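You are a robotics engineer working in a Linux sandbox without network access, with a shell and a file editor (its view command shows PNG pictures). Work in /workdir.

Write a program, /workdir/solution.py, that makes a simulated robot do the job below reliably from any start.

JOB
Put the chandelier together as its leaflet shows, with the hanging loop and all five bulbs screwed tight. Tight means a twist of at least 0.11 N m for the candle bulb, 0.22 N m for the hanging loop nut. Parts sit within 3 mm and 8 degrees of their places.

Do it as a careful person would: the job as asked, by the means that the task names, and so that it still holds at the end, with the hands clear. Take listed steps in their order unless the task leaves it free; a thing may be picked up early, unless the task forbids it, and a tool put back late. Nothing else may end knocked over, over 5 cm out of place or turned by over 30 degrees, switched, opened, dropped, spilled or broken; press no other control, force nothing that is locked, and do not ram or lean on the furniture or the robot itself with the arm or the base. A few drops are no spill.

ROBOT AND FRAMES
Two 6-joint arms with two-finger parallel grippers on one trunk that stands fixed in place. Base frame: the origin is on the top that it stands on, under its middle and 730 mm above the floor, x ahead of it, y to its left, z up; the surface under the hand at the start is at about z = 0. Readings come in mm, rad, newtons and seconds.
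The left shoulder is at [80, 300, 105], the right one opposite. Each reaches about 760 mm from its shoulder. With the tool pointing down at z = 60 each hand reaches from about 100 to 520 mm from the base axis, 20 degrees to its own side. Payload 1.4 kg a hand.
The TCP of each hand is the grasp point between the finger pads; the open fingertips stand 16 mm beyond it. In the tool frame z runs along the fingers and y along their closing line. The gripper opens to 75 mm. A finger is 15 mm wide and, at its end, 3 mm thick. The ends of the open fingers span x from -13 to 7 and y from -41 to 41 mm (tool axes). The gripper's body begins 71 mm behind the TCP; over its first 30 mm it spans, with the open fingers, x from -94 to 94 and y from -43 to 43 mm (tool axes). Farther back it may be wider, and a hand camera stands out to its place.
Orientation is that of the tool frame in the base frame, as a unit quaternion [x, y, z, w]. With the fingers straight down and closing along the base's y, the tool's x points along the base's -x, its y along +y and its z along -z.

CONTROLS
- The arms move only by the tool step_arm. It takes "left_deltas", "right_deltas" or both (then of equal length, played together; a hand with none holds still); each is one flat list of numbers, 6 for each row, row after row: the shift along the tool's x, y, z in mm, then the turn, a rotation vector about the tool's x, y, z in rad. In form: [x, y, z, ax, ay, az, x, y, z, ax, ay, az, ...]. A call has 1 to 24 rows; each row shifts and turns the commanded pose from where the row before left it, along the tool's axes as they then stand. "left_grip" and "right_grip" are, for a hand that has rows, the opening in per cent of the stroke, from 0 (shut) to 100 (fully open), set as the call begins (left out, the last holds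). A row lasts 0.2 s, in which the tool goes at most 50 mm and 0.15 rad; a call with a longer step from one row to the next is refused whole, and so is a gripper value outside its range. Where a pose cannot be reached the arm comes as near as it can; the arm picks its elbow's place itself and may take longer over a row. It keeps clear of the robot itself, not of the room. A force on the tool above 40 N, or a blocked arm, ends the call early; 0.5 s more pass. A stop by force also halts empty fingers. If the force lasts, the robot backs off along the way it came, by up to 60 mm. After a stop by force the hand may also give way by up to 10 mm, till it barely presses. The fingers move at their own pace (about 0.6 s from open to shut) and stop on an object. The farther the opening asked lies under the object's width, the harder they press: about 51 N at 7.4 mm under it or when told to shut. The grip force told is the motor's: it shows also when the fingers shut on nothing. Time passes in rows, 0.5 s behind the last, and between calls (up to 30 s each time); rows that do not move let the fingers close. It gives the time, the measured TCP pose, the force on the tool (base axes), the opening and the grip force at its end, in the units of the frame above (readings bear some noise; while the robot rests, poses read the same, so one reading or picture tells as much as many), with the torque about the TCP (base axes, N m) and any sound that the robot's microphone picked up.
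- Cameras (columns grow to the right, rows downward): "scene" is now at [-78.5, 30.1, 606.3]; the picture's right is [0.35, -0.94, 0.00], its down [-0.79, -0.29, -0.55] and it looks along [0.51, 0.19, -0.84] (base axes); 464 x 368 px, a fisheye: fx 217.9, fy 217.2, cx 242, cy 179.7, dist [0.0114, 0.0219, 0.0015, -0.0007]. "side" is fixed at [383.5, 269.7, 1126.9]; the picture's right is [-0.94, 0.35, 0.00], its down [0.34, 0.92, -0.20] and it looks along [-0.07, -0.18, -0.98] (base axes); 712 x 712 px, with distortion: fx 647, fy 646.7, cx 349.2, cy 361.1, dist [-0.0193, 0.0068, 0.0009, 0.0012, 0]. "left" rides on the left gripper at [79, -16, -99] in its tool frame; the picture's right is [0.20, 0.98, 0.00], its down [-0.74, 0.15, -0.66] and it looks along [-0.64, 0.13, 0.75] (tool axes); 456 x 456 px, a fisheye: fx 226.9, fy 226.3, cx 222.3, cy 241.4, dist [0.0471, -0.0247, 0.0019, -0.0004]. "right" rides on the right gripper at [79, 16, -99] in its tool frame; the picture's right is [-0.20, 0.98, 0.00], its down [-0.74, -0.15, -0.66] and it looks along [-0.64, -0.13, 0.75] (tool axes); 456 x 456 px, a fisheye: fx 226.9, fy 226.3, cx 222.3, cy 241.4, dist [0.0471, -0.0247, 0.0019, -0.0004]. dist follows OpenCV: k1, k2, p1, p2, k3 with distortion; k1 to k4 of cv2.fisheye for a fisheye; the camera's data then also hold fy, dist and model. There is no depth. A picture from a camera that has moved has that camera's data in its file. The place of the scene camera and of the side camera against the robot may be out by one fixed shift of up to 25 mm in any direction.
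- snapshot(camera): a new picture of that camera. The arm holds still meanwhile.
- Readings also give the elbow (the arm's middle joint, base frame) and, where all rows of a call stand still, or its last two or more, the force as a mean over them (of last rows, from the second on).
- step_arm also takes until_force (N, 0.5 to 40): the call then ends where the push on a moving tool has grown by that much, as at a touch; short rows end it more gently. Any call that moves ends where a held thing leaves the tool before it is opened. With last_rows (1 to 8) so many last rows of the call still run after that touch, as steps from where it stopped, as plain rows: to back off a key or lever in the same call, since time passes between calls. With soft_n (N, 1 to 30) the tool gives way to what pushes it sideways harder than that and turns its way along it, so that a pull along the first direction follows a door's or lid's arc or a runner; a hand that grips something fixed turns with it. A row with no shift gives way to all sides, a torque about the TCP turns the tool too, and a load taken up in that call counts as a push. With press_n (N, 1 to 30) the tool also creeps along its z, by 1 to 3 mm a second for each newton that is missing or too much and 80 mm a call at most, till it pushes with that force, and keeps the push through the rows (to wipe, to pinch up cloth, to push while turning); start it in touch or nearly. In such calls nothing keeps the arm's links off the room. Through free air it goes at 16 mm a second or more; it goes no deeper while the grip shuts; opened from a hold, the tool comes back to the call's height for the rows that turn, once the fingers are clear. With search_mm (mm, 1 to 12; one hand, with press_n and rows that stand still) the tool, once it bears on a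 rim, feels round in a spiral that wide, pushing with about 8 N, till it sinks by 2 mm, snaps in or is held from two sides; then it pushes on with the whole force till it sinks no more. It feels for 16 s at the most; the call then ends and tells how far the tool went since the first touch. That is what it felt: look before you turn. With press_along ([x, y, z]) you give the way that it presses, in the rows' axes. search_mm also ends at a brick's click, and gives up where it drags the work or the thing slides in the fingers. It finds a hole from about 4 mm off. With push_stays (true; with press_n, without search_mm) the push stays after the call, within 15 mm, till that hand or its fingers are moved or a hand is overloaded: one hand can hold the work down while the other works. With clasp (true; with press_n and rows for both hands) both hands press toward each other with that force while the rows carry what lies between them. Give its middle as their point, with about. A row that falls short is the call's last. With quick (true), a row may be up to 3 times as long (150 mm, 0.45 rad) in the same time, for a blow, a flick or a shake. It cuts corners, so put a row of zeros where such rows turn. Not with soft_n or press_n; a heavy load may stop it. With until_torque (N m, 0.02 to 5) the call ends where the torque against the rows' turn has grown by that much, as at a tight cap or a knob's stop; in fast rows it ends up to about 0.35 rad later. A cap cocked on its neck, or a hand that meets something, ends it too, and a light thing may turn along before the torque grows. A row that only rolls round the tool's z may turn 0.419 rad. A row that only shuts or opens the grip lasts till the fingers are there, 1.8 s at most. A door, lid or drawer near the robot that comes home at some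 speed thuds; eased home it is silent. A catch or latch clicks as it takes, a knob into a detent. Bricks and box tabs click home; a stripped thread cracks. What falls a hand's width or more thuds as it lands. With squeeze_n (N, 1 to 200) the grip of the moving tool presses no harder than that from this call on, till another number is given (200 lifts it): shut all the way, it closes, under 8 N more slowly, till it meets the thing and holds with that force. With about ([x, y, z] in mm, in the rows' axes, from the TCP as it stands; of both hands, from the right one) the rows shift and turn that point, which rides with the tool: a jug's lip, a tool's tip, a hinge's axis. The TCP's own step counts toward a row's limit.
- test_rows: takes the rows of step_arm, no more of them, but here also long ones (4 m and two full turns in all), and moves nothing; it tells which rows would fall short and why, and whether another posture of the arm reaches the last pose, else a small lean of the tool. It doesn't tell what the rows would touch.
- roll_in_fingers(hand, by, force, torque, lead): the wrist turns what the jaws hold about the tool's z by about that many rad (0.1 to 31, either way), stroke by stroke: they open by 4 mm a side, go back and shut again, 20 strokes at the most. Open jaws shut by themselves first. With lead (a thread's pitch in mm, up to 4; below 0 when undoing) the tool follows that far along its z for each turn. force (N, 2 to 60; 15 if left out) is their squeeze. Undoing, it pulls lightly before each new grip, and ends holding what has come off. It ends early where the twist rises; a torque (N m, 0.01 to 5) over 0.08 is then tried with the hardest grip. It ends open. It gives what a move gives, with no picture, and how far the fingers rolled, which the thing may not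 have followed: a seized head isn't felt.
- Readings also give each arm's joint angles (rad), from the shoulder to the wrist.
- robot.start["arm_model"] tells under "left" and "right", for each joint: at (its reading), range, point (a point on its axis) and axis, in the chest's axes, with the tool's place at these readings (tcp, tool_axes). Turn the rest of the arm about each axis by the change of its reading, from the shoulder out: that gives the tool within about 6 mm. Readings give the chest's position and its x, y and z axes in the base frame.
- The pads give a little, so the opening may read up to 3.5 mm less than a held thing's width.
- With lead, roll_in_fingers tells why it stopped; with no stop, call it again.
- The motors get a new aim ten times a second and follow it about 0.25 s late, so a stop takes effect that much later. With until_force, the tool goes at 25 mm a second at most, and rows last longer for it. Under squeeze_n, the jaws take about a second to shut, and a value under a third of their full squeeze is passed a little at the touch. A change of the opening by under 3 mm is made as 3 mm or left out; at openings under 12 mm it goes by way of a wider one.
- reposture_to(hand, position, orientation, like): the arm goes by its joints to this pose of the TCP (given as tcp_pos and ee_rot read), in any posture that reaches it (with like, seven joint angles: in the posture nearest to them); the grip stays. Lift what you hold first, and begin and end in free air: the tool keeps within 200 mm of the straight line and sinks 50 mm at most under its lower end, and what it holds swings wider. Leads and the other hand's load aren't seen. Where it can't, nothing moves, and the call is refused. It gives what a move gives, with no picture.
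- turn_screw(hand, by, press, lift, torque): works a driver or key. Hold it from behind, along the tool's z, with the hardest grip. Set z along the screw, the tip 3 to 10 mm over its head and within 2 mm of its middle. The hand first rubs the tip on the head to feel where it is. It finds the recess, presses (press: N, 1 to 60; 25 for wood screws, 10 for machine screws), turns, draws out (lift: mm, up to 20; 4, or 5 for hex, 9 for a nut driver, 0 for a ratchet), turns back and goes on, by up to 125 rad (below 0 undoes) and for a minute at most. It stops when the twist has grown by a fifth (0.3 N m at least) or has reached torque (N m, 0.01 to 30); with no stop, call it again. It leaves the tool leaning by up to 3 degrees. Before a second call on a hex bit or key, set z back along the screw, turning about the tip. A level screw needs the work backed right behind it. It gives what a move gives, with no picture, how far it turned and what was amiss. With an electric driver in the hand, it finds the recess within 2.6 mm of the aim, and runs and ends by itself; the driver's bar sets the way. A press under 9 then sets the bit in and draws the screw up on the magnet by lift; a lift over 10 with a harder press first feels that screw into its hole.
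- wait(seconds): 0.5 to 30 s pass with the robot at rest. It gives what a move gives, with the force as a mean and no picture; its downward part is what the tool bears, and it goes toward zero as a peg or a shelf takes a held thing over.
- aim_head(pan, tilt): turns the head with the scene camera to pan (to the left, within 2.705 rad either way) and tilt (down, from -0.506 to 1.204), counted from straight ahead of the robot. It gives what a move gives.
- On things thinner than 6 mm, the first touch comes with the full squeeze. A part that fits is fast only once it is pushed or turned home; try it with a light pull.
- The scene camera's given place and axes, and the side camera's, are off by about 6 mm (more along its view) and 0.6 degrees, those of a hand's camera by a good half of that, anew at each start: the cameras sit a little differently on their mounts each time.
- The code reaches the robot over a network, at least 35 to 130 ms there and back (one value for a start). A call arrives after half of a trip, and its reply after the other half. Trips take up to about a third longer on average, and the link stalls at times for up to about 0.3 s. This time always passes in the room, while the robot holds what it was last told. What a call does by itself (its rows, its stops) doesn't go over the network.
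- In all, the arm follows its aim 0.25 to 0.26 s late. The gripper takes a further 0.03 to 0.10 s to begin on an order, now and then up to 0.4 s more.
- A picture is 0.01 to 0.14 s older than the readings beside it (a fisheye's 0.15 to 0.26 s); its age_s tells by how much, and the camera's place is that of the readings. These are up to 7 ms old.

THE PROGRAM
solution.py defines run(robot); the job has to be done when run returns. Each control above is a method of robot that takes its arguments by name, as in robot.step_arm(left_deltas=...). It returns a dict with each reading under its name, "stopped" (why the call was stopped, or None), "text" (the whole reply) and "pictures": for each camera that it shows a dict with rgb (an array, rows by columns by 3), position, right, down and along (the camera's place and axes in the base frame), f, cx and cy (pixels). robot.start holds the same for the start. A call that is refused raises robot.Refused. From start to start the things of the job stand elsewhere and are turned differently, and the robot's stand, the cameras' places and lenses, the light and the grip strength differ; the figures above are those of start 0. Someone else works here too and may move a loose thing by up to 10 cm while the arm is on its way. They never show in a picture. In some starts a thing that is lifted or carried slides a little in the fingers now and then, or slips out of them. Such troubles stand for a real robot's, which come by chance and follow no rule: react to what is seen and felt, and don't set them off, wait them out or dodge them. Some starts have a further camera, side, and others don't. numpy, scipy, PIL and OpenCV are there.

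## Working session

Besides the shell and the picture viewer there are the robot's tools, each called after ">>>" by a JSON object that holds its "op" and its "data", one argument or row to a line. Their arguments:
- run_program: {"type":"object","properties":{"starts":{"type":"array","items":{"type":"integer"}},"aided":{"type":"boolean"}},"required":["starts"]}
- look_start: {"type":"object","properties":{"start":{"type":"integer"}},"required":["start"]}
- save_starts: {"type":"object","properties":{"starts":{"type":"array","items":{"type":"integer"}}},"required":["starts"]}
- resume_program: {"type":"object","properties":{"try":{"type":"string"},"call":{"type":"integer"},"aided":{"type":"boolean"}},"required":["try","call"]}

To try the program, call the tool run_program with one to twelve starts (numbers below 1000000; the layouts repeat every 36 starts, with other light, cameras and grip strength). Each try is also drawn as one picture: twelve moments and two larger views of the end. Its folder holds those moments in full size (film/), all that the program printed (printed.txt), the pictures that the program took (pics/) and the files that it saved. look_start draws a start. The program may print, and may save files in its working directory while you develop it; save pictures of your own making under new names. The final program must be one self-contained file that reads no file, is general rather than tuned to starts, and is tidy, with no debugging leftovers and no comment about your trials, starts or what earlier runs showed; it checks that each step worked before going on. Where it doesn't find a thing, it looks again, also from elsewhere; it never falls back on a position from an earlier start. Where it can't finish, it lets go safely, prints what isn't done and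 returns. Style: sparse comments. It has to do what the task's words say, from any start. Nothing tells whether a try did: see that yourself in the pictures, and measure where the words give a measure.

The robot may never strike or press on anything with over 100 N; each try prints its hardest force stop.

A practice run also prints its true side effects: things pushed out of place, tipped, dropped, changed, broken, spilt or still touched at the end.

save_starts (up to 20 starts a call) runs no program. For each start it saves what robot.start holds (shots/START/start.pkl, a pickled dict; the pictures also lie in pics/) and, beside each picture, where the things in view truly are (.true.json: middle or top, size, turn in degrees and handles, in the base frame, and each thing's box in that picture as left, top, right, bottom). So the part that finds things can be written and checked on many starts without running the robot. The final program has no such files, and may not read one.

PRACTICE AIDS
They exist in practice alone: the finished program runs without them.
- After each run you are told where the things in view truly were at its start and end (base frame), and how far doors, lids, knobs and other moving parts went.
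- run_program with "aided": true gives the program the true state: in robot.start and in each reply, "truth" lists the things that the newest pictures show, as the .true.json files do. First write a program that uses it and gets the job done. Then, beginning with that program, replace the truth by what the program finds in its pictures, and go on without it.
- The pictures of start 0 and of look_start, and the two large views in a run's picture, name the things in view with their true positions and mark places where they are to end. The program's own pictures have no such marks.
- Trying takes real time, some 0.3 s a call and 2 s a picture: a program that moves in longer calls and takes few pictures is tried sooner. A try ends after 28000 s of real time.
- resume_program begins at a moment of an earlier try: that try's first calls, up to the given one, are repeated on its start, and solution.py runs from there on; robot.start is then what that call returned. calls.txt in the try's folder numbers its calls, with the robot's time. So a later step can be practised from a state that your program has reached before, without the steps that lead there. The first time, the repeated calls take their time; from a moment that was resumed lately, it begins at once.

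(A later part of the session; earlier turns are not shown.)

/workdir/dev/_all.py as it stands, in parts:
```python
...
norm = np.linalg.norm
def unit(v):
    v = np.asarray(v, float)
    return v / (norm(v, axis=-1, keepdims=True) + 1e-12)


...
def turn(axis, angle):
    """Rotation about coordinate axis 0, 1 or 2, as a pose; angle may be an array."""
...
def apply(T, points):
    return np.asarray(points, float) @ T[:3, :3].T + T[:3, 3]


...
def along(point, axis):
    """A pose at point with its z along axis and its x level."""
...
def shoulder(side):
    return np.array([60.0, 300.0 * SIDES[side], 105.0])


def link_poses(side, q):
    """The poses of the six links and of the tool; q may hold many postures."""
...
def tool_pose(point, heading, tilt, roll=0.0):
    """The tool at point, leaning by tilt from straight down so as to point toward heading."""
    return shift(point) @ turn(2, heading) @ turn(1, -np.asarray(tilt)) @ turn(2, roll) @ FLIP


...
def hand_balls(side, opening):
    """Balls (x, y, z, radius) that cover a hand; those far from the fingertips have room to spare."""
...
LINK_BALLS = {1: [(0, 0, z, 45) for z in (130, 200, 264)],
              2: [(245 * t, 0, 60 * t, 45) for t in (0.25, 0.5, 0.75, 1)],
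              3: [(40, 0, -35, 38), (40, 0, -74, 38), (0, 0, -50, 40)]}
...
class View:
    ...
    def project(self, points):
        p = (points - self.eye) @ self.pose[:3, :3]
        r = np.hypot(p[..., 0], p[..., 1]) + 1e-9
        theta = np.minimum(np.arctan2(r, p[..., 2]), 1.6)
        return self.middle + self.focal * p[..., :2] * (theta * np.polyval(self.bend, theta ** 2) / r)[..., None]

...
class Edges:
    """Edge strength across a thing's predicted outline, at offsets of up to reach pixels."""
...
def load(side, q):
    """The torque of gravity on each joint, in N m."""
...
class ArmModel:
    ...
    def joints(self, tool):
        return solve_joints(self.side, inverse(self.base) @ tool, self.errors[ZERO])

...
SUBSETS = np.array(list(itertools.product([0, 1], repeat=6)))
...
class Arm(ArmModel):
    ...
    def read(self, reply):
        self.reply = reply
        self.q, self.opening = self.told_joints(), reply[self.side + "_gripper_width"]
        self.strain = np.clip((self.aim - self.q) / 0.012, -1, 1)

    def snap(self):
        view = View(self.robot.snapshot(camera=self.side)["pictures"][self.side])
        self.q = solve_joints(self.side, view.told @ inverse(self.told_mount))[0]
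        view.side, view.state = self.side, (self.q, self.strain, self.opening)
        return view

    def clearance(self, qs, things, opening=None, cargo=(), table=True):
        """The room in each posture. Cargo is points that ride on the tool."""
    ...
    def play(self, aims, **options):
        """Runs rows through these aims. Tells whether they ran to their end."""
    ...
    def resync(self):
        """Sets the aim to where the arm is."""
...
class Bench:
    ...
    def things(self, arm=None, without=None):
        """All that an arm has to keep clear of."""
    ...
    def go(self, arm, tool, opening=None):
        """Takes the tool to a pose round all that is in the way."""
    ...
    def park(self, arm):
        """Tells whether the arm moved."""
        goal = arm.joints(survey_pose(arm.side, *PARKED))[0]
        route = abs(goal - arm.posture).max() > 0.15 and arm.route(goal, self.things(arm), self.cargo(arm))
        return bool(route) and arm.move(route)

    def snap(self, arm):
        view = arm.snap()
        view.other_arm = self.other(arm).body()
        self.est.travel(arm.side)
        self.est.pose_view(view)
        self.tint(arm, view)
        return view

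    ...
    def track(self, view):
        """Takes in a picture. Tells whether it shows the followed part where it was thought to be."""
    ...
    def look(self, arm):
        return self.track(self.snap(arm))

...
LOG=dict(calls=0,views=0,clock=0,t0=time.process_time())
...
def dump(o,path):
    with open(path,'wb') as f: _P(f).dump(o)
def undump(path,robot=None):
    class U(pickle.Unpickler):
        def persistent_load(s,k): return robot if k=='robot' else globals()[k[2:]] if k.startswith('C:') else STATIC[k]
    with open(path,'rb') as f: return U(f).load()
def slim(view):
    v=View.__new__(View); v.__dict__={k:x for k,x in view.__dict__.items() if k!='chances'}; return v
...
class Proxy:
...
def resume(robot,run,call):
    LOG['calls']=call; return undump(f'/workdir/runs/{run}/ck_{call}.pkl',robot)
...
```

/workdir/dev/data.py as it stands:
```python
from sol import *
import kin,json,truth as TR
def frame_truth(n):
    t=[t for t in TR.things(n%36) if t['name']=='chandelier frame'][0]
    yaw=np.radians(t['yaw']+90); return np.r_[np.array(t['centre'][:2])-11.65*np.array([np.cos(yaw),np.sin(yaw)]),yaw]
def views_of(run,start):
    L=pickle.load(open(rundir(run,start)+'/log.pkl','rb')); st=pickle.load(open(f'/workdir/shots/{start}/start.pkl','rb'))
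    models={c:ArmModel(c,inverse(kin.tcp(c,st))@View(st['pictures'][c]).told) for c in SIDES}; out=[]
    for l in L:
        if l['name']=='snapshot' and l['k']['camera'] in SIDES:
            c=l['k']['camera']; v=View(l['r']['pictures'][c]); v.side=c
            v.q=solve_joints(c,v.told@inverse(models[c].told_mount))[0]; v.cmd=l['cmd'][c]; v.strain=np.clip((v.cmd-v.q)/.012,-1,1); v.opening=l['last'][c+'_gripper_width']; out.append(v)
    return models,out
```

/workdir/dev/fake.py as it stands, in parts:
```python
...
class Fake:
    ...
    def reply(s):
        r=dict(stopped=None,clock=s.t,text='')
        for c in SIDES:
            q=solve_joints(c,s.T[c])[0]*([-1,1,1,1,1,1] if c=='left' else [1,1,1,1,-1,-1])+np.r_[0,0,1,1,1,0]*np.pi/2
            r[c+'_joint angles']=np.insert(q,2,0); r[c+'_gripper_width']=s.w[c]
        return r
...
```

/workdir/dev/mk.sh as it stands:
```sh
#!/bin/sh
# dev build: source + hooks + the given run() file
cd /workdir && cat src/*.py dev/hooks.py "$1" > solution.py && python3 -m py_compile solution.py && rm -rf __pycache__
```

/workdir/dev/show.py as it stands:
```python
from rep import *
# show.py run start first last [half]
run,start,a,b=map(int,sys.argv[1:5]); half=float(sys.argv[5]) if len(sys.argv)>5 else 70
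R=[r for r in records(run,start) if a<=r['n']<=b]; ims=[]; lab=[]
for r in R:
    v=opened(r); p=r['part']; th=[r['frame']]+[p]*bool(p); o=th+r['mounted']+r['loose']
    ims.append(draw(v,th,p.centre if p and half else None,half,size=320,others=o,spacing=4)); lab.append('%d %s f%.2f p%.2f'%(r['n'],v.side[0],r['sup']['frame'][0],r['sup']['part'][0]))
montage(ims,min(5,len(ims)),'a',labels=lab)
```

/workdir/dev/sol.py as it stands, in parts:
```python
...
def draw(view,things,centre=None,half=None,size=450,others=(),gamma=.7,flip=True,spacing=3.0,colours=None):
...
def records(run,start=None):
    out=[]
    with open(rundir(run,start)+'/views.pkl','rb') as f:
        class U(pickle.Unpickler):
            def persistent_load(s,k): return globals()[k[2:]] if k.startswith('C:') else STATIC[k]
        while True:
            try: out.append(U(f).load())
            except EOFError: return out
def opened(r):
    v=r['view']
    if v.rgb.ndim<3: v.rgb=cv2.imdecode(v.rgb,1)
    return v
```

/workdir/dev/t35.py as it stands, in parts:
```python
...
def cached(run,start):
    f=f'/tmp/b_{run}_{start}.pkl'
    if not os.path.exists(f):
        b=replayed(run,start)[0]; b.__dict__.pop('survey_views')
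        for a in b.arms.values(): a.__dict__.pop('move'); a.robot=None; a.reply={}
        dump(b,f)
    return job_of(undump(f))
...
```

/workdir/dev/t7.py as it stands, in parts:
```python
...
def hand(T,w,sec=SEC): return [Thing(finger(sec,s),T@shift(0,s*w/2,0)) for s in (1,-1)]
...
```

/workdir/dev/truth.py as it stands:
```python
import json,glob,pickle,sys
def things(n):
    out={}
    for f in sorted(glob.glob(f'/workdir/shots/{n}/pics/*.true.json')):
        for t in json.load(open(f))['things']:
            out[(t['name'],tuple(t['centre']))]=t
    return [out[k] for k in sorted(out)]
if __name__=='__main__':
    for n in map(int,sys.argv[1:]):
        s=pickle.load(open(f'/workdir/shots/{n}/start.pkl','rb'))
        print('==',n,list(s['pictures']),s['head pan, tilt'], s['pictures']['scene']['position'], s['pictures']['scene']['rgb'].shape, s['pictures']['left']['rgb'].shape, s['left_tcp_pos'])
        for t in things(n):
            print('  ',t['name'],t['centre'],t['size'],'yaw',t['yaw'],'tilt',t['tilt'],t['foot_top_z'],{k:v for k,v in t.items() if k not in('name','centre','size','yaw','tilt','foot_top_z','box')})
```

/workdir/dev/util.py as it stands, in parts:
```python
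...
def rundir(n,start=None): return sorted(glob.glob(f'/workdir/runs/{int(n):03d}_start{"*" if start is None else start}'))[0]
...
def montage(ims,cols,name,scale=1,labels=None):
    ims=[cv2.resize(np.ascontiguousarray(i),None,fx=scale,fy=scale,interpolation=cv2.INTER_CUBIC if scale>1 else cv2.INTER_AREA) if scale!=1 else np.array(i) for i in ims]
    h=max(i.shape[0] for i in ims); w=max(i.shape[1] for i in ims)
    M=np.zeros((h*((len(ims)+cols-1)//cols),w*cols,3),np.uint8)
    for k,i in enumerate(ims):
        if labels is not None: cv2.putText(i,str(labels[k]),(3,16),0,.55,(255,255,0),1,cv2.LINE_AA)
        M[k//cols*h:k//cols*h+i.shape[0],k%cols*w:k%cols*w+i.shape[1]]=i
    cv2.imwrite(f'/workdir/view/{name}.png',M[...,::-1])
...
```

View /workdir/view/a.png

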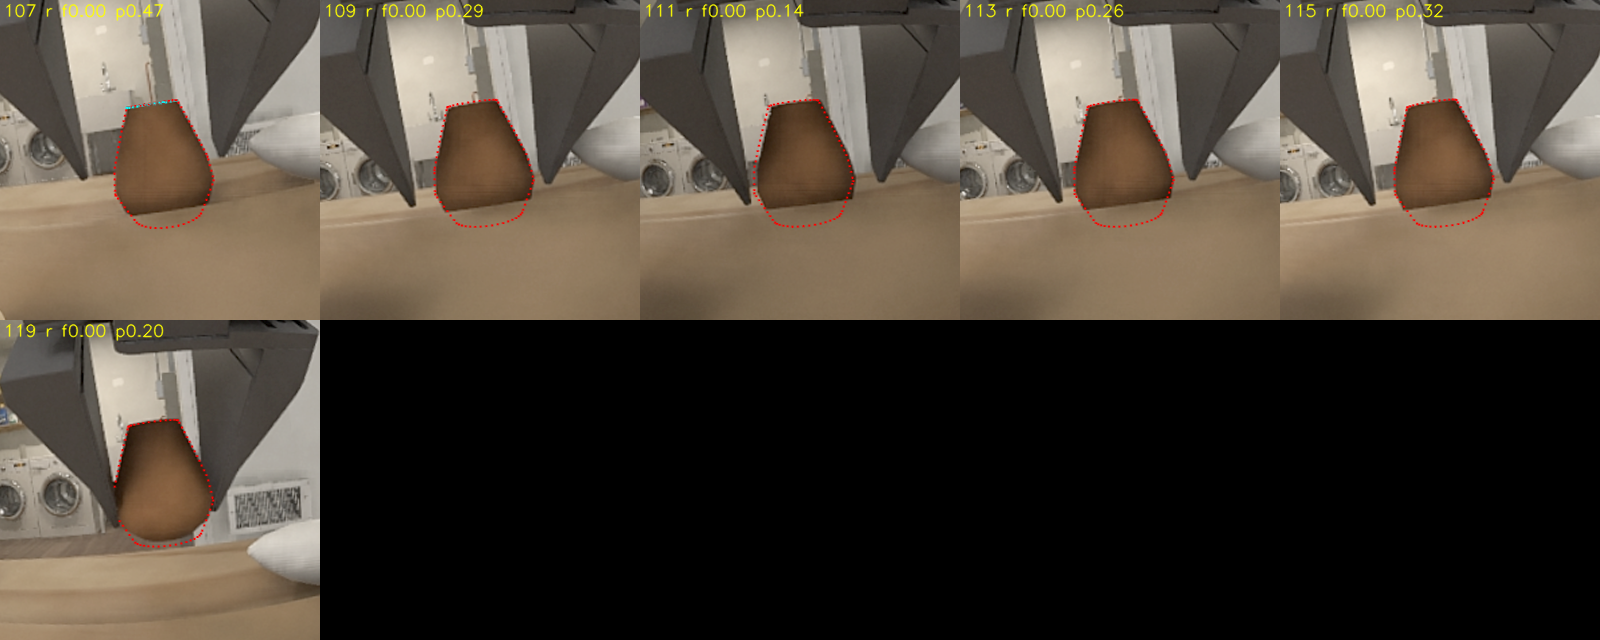

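```bash
cd /workdir && cat > dev/r_exp.py <<'EOF'
def run(robot):
    robot=Proxy(robot); LOG['save']=True
    b=resume(robot,'012_start0',54); L,R=b.arms['left'],b.arms['right']; out=[]
    # pictures of the right hand
    b.go(L,tool_pose((230,120,300),-1.1,.9))
    for h,t,r in ((.2,.9,0),(.3,.9,1.2),(.3,.9,-1.2),(1.2,1.2,0),(-.5,.9,0)):
        b.go(R,tool_pose((330,-130,260),h,t,r)); b.look(R); v=b.snap(L); b.track(v); out.append((slim(v),R.tool,R.posture,R.base))
    dump(out,'hand.pkl'); b.park(L); b.park(R)
    rng=np.random.default_rng(1); data=[]
    for arm in (R,L):
        n=0
        while n<14:
            T=tool_pose(shoulder(arm.side)*[1,1,0]+apply(turn(2,rng.uniform(-.9,.9)),(rng.uniform(220,640),0,rng.uniform(80,300))),rng.uniform(-1.2,1.2),rng.uniform(0,1.3),rng.uniform(-1,1)*(n%2))
            q,room=arm.joints(T)
            if room<.12 or (n%3==0 and q[2]>-.55) or arm.clearance(q+.07*np.r_[SUBSETS[::3]*2-1],b.things(arm)).min()<10: continue
            try: b.go(arm,T)
            except Stuck: continue
            n+=1; a=arm.aim.copy(); v=arm.snap(); data.append((arm.side,'go',a,arm.q.copy(),arm.reply[arm.side+'_ft_force']))
            arm.resync(); c=arm.aim.copy(); s=rng.choice([-1,1],6)
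            for k in (1,-1,1,-1):
                g=c+k*s*.06; rows=np.linspace(arm.aim,g,7)[1:]; arm.play([*rows,g]); data.append((arm.side,k*s,g,arm.q.copy(),arm.reply[arm.side+'_ft_force']))
        b.park(arm)
    dump(data,'lag.pkl')
EOF
dev/mk.sh dev/r_exp.py
```

```text
(no output)
```

>>> {"op": "resume_program", "data": {
  "try": "012_start0",
  "call": 54
}}

```text
start 0: the program crashed; ended at 115 s after 13 calls; force stops 0; side effects: none; picture: runs/014_start0/film.png
truly, at the start (base frame, mm): chandelier frame middle [397.0, 90.0, 115.0], turned -90.0 degrees; brass drip cup middle [485.0, 465.0, 27.0], turned -90.0 degrees; candle sleeve middle [201.0, 173.0, 40.0], turned 144.0 degrees; brass drip cup middle [485.0, 380.0, 27.0], turned -90.0 degrees; candle sleeve middle [227.0, 80.0, 40.0], turned -51.0 degrees; brass drip cup middle [485.0, 295.0, 27.0], turned -90.0 degrees; candle sleeve middle [196.0, 335.0, 40.0], turned 12.0 degrees; brass drip cup middle [400.0, 465.0, 27.0], turned -90.0 degrees; candle sleeve middle [310.0, 383.0, 40.0], turned -50.0 degrees; brass drip cup middle [400.0, 380.0, 27.0], turned -90.0 degrees; candle sleeve middle [274.0, 260.0, 40.0], turned -63.0 degrees; brass column foot middle [164.0, -73.0, 8.0], turned -172.0 degrees; wooden column vase middle [376.0, -356.0, 25.0], turned 25.0 degrees; green column ball middle [523.0, -361.0, 17.0], turned 171.0 degrees; brass column neck middle [233.0, -347.0, 8.0], turned 150.0 degrees; candle bulb middle [162.0, -235.0, 17.0], turned 127.0 degrees
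truly, at the end (base frame, mm): chandelier frame middle [397.0, 90.0, 115.0], turned -90.0 degrees; brass drip cup middle [485.0, 465.0, 27.0], turned -90.0 degrees; candle sleeve middle [201.0, 173.0, 40.0], turned 144.0 degrees; brass drip cup middle [485.0, 380.0, 27.0], turned -90.0 degrees; candle sleeve middle [227.0, 80.0, 40.0], turned -51.0 degrees; brass drip cup middle [485.0, 295.0, 27.0], turned -90.0 degrees; candle sleeve middle [196.0, 335.0, 40.0], turned 12.0 degrees; brass drip cup middle [400.0, 465.0, 27.0], turned -90.0 degrees; candle sleeve middle [310.0, 383.0, 40.0], turned -50.0 degrees; brass drip cup middle [400.0, 380.0, 27.0], turned -90.0 degrees; candle sleeve middle [274.0, 260.0, 40.0], turned -63.0 degrees; brass column foot middle [164.0, -73.0, 8.0], turned -172.0 degrees; wooden column vase middle [376.0, -356.0, 25.0], turned 25.0 degrees; green column ball middle [523.0, -361.0, 17.0], turned 171.0 degrees; brass column neck middle [233.0, -347.0, 8.0], turned 150.0 degrees; candle bulb middle [162.0, -235.0, 17.0], turned 127.0 degrees
Traceback (most recent call last):
  File "solution.py", line 1939, in run
    b.go(R,tool_pose((330,-130,260),h,t,r)); b.look(R); v=b.snap(L); b.track(v); out.append((slim(v),R.tool,R.posture,R.base))
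    ~~~~^^^^^^^^^^^^^^^^^^^^^^^^^^^^^^^^^^^
  File "solution.py", line 1546, in go
    raise Stuck("out of reach")
<run_path>.Stuck: out of reach
```

```bash
cd /workdir && python3 - <<'EOF'
p='dev/r_exp.py'; s=open(p).read()
s=s.replace("""        b.go(R,tool_pose((330,-130,260),h,t,r)); b.look(R);""","""        try: b.go(R,tool_pose((330,-130,260),h,t,r))
        except Stuck: continue
        b.look(R);""").replace("((.2,.9,0),(.3,.9,1.2),(.3,.9,-1.2),(1.2,1.2,0),(-.5,.9,0))","((.2,.9,0),(.4,.9,1.1),(.4,.9,-1.1),(1.1,1.2,0),(-.2,1.1,0))")
open(p,'w').write(s)
EOF
dev/mk.sh dev/r_exp.py
```

```text
(no output)
```

>>> {"op": "resume_program", "data": {
  "try": "012_start0",
  "call": 54
}}

```text
start 0: the program ran to its end; ended at 455 s after 216 calls; force stops 0; side effects: none; picture: runs/015_start0/film.png
truly, at the start (base frame, mm): chandelier frame middle [397.0, 90.0, 115.0], turned -90.0 degrees; brass drip cup middle [485.0, 465.0, 27.0], turned -90.0 degrees; candle sleeve middle [201.0, 173.0, 40.0], turned 144.0 degrees; brass drip cup middle [485.0, 380.0, 27.0], turned -90.0 degrees; candle sleeve middle [227.0, 80.0, 40.0], turned -51.0 degrees; brass drip cup middle [485.0, 295.0, 27.0], turned -90.0 degrees; candle sleeve middle [196.0, 335.0, 40.0], turned 12.0 degrees; brass drip cup middle [400.0, 465.0, 27.0], turned -90.0 degrees; candle sleeve middle [310.0, 383.0, 40.0], turned -50.0 degrees; brass drip cup middle [400.0, 380.0, 27.0], turned -90.0 degrees; candle sleeve middle [274.0, 260.0, 40.0], turned -63.0 degrees; brass column foot middle [164.0, -73.0, 8.0], turned -172.0 degrees; wooden column vase middle [376.0, -356.0, 25.0], turned 25.0 degrees; green column ball middle [523.0, -361.0, 17.0], turned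 171.0 degrees; brass column neck middle [233.0, -347.0, 8.0], turned 150.0 degrees; candle bulb middle [162.0, -235.0, 17.0], turned 127.0 degrees
truly, at the end (base frame, mm): chandelier frame middle [397.0, 90.0, 115.0], turned -90.0 degrees; brass drip cup middle [485.0, 465.0, 27.0], turned -90.0 degrees; candle sleeve middle [201.0, 173.0, 40.0], turned 144.0 degrees; brass drip cup middle [485.0, 380.0, 27.0], turned -90.0 degrees; candle sleeve middle [227.0, 80.0, 40.0], turned -51.0 degrees; brass drip cup middle [485.0, 295.0, 27.0], turned -90.0 degrees; candle sleeve middle [196.0, 335.0, 40.0], turned 12.0 degrees; brass drip cup middle [400.0, 465.0, 27.0], turned -90.0 degrees; candle sleeve middle [310.0, 383.0, 40.0], turned -50.0 degrees; brass drip cup middle [400.0, 380.0, 27.0], turned -90.0 degrees; candle sleeve middle [274.0, 260.0, 40.0], turned -63.0 degrees; brass column foot middle [164.0, -73.0, 8.0], turned -172.0 degrees; wooden column vase middle [376.0, -356.0, 25.0], turned 25.0 degrees; green column ball middle [523.0, -361.0, 17.0], turned 171.0 degrees; brass column neck middle [233.0, -347.0, 8.0], turned 150.0 degrees; candle bulb middle [162.0, -235.0, 17.0], turned 127.0 degrees
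```

```bash
cd /workdir/dev && cat > t37.py <<'EOF'
from rep import *
d=rundir(15); ims=[]
for v,tool,q,base in undump(d+'/hand.pkl'):
    c=apply(tool,(20,0,-110)); half=170; size=520
    im=draw(v,[],c,half,size=size); cc=v.project(c); h=half/norm(c-v.eye)*227; s=size/(2*h)
    P=base@np.array(link_poses('right',q))
    B=[(apply(tool,x[:3]),x[3]) for x in hand_balls('right',75) if x[3]>10]+[(apply(P[k],x[:3]),x[3]) for k,l in LINK_BALLS.items() for x in l]
    for p,r in B:
        w=unit(p-v.eye); T=along(p,w); a=np.linspace(0,6.3,30); u=size/2-s*(v.project(apply(T,np.c_[r*np.cos(a),r*np.sin(a),0*a]))-cc)
        cv2.polylines(im,[u.round().astype(np.int32)],True,(255,60,60) if r!=24 else (0,255,0),1,cv2.LINE_AA)
    ims.append(im)
montage(ims,3,'a')
for side,k,g,q,f in undump(d+'/lag.pkl'):
    if isinstance(k,str): print(side[0],q,'load',load(side,q)[1:5].round(1),'go',((g-q)*1e3).round(),end=' '); acc=[]; continue
    acc.append((k,(g-q)*1e3))
    if len(acc)==4:
        K=np.array([a[0] for a in acc]); Lg=np.array([a[1] for a in acc]); print('band',(K*Lg).mean(0).round(),'off',Lg.mean(0).round())
EOF
python3 t37.py | tr -s ' '
```

```text
r [-0.45 0.42 -0.54 -0.4 0.19 0.41] load [ 8.9 5.5 0.7 -0.1] go [ -9. 24. -24. -14. 19. 14.] band [ 9. 23. 12. 22. 21. 11.] off [ -2. 1. -10. 3. 2. -0.]
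r [ 0.25 0.02 0.21 -0.98 -0.8 -1.05] load [6.2 6. 0.9 0.3] go [ 8. -17. 10. -13. -21. -17.] band [ 8. 18. 16. 20. 23. 12.] off [ 0. -3. -2. -2. -2. 0.]
r [-0.72 0.33 -0.23 -0.48 0.5 0.93] load [ 8.2 5.5 0.5 -0.2] go [ -7. 19. -16. 19. 21. 15.] band [ 8. 23. 15. 18. 21. 12.] off [-1. 3. -8. 1. 2. 0.]
r [-0.5 0.76 -0.65 -0.35 -0.16 0.54] load [11. 5.3 0.3 0.1] go [ 9. 25. -25. 22. -24. -15.] band [ 8. 29. 16. 19. 22. 13.] off [-0. -9. 8. -7. -0. 3.]
r [ 0.32 0.35 -0.33 -0.41 0.04 0.18] load [ 8.3 5.5 0.5 -0. ] go [ 9. -25. 18. -16. 23. -12.] band [10. 24. 17. 18. 23. 14.] off [-3. -3. -4. -0. 2. 0.]
r [-0.84 -0.39 0.66 -1.16 0.61 0.78] load [ 3. 6.2 1.1 -0.2] go [ -7. -20. 19. -19. 19. 12.] band [ 8. 12. 21. 18. 23. 14.] off [-0. 1. -5. 4. 3. 3.]
r [-0.58 0.92 -0.74 -1.14 0.97 0.57] load [12.7 6.1 1.1 -0.3] go [ 5. 28. -27. 28. 24. -12.] band [ 7. 36. 6. 20. 22. 16.] off [ -0. -10. 7. -3. -0. -1.]
r [-0.12 0.14 0.09 -1.11 -0.11 -0.38] load [7.4 6.2 1.2 0. ] go [ 7. -20. 13. 23. -22. -13.] band [ 9. 22. 19. 21. 23. 15.] off [-0. -4. -2. -1. 0. 0.]
r [-0.62 -0.03 0.39 -0.45 -0.09 -0.4 ] load [4.9 5.1 0.1 0. ] go [ -4. -21. 15. 20. -21. -15.] band [10. 16. 15. 18. 20. 11.] off [ 0. -4. 0. -2. -1. -2.]
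r [-0.31 0.4 -0.65 -0.5 -0.3 -0.18] load [8.7 5.5 1. 0.1] go [ 6. 24. -21. -17. -21. 14.] band [ 8. 18. 19. 23. 19. 13.] off [ 1. 3. -12. 6. 1. -3.]
r [-0.69 0.08 0.56 -1.53 0.56 0.45] load [ 6.4 5.8 1.1 -0.2] go [ -8. -22. 18. -23. 23. 14.] band [10. 23. 20. 20. 20. 12.] off [ 1. -1. -7. 2. 0. 2.]
r [-0.15 -0.02 -0.12 -0.34 -0.45 -0.9 ] load [5.2 5.4 0.7 0.2] go [ 9. -18. -19. 18. -24. -14.] band [ 9. 17. 18. 22. 23. 13.] off [-1. -2. -2. -1. 2. 1.]
r [-0.52 0.62 -0.59 -0.5 -0.13 -0.17] load [10.4 5.6 0.6 0.1] go [ -8. 25. -24. -17. 20. 16.] band [ 7. 32. 26. 26. 22. 14.] off [ 0. 1. -12. 5. -2. -0.]
r [-0.71 -0.15 0.69 -1.32 0.44 0.14] load [ 4.6 5.9 1. -0.2] go [ -9. -23. 13. -12. 24. 16.] band [12. 19. 23. 23. 18. 15.] off [-3. -1. -4. 0. 4. 2.]
l [ 0.63 0.72 -0.85 -0.79 -0.04 -0.08] load [11.4 5.9 1.2 0. ] go [ 10. 15. -9. -32. -19. -19.] band [ 7. 28. 12. 24. 19. 12.] off [ 1. -4. -3. 0. -1. -0.]
l [ 0.93 0.07 -0.12 -0.3 -0.33 -0.31] load [5.9 5.3 0.5 0.2] go [ 15. -21. 20. 21. -21. -21.] band [ 9. 17. 19. 21. 19. 14.] off [ 3. -4. 0. -2. -3. -1.]
l [ 0.46 0.4 -0.17 -0.85 0.15 0.16] load [ 9.1 5.9 0.8 -0.1] go [ -7. 18. -15. -27. 17. 9.] band [ 6. 27. 11. 18. 21. 12.] off [-0. -4. -1. -1. -1. -1.]
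l [ 0.34 0.58 -0.6 -1.19 -0.17 0.73] load [10.9 6.3 1.4 0. ] go [-10. 23. -15. -30. -19. 13.] band [ 6. 27. 16. 24. 17. 15.] off [ 0. -2. -3. -2. 0. 1.]
l [ 0.15 0.63 -0.62 -0.97 0.1 0.03] load [11.1 6.2 1.2 -0. ] go [ -9. 28. -2. 27. 18. -16.] band [ 8. 30. 11. 23. 20. 14.] off [ 2. -4. -2. -0. -2. 2.]
l [ 0.47 -0.64 0.53 -0.67 -0.12 0.82] load [0.9 5.8 1. 0.1] go [ 13. -20. 21. 21. -19. 11.] band [ 7. 8. 19. 25. 20. 13.] off [-4. 1. -1. -2. 1. 2.]
l [ 0.03 0.78 -0.85 -0.9 0.63 0.37] load [11.8 6. 1.2 -0.2] go [ -8. 26. -22. -27. 16. -21.] band [ 8. 32. 6. 20. 21. 14.] off [ 2. -4. -5. -1. -0. -1.]
l [ 0.48 -0.07 0.07 -0.27 -0.24 -1.31] load [4.7 5.3 0.4 0.1] go [ 10. -21. 20. 21. -20. -18.] band [12. 18. 18. 22. 22. 16.] off [-2. -1. -4. -1. 1. 0.]
l [ 0.13 0.04 -0.1 -0.6 -0.18 -0.28] load [6. 5.7 0.9 0.1] go [ -7. 25. -27. -22. 15. 14.] band [ 8. 22. 22. 21. 20. 12.] off [ 2. -2. -4. -1. -2. -0.]
l [ 0.28 0.6 -0.6 -0.83 -0.75 -0.6 ] load [10.6 5.9 1. 0.2] go [ 10. 29. -29. -19. -26. -17.] band [ 8. 26. 19. 22. 20. 12.] off [ 2. -3. -1. -3. -1. 2.]
l [ 0.85 0.03 -0.14 -0.95 -0.28 -0.21] load [6.3 6.1 1.3 0.1] go [ 8. -24. 18. -27. 20. 14.] band [ 8. 16. 20. 24. 19. 16.] off [-1. 1. -4. -2. -0. 0.]
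l [-0.1 0.2 -0.02 -1.01 -0.57 -0.08] load [7.8 6.1 1. 0.2] go [ -9. 20. 19. -24. -22. 14.] band [11. 23. 21. 22. 23. 13.] off [-1. -4. -5. -2. 0. -1.]
l [ 0.09 0.7 -0.84 -1.14 -0.09 -0.07] load [11.5 6.2 1.5 0. ] go [ 8. 28. -27. -23. 18. -15.] band [ 8. 32. 25. 32. 16. 14.] off [ 0. -3. -8. 4. -1. 1.]
l [ 0.32 0.01 0.01 -0.69 -0.01 -0.17] load [ 5.9 5.9 0.9 -0. ] go [ 11. -24. 21. 20. 16. -18.] band [ 9. 20. 14. 24. 18. 13.] off [ 1. -1. -4. 0. -2. 1.]
```

View /workdir/view/a.png

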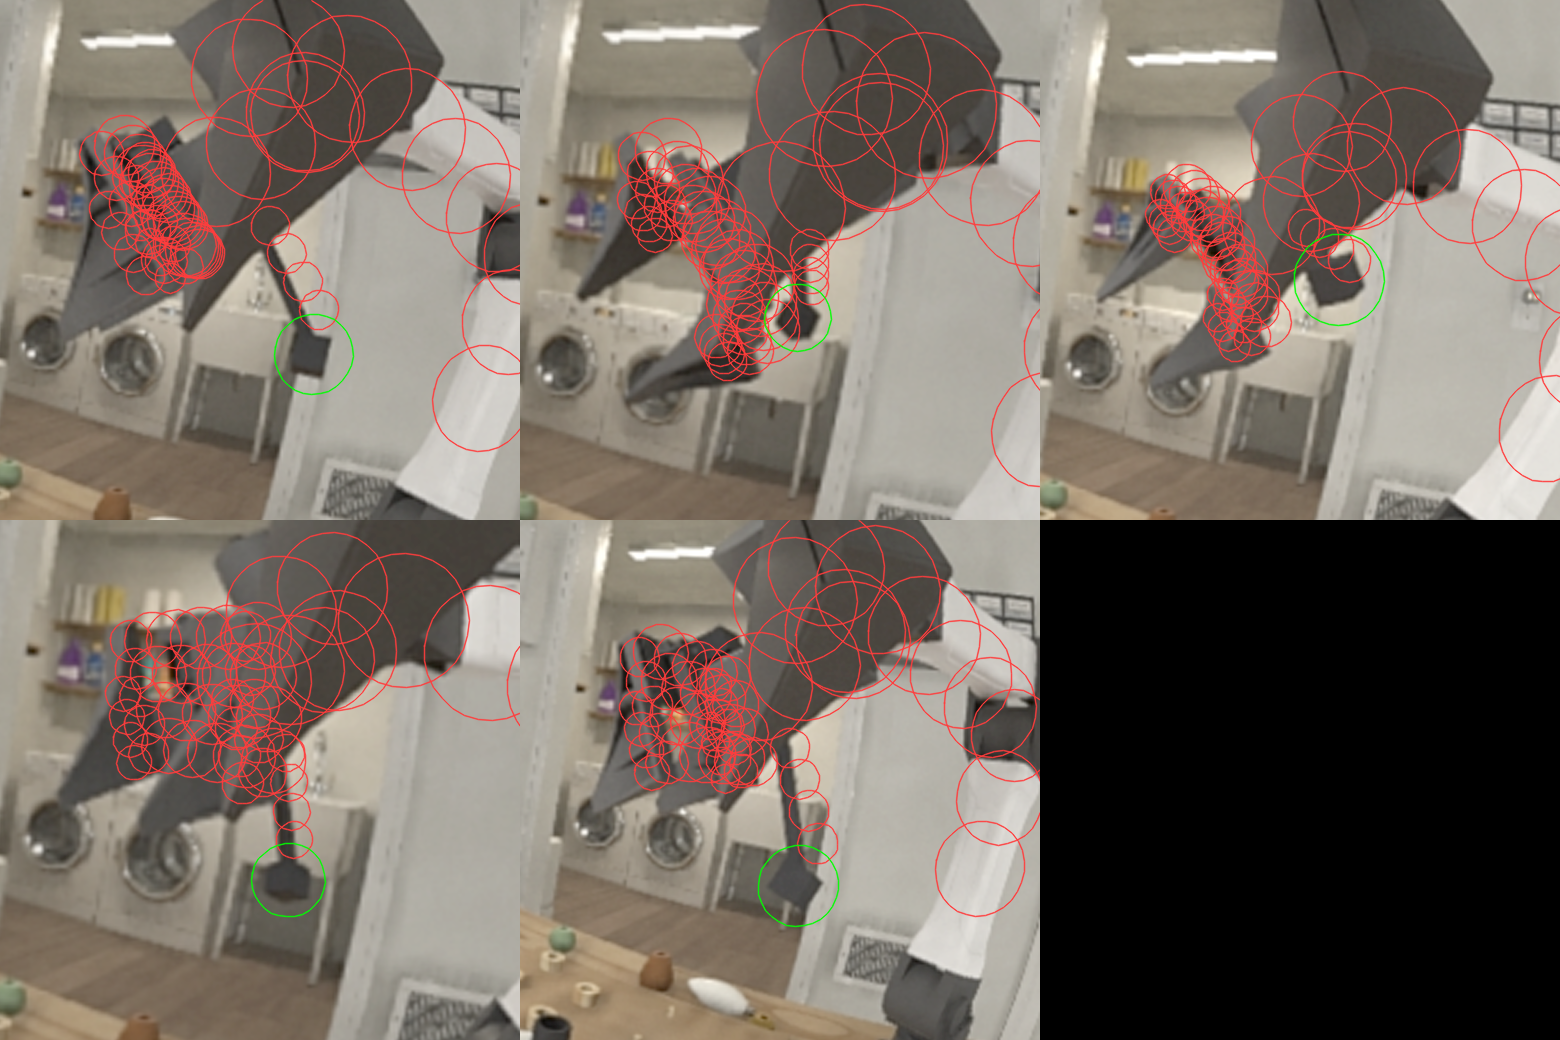

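```bash
cd /workdir
cd dev && cat > t38.py <<'EOF'
from rep import *
R={r['n']:r for r in records(13,0)}; ims=[]
for n in (105,109,119):
    r=R[n]; v=opened(r); p=r['part']; ims.append(draw(v,[],p.centre,38,size=480,gamma=.55))
    e=Edges(v,p,2.5); k=e.strength.argmax(1); c=e.inner[np.arange(e.count),k]; print(n,np.percentile(c,[5,25,50,75,95],axis=0).T,p.axis)
for n in (105,109,119):
    r=R[n]; v=opened(r); p=r['part']; ims.append(draw(v,[p],p.centre,38,size=480,gamma=.55))
montage(ims,3,'a')
EOF
python3 t38.py
```

```text
105 [[-0.21 -0.01  0.16  0.34  0.58]
 [-0.23 -0.19 -0.16 -0.14 -0.01]
 [-2.61 -1.73 -0.99 -0.73 -0.4 ]] [-0.  0.  1.]
109 [[-0.36 -0.2  -0.1   0.05  0.31]
 [-0.26 -0.22 -0.2  -0.04  0.  ]
 [-2.87 -2.65 -2.32 -0.66 -0.18]] [-0. -0.  1.]
119 [[-1.07 -0.87 -0.48 -0.29  0.23]
 [-0.28 -0.24 -0.18 -0.1   0.  ]
 [-3.36 -3.08 -2.38 -0.98  0.78]] [ 0.01 -0.    1.  ]
```

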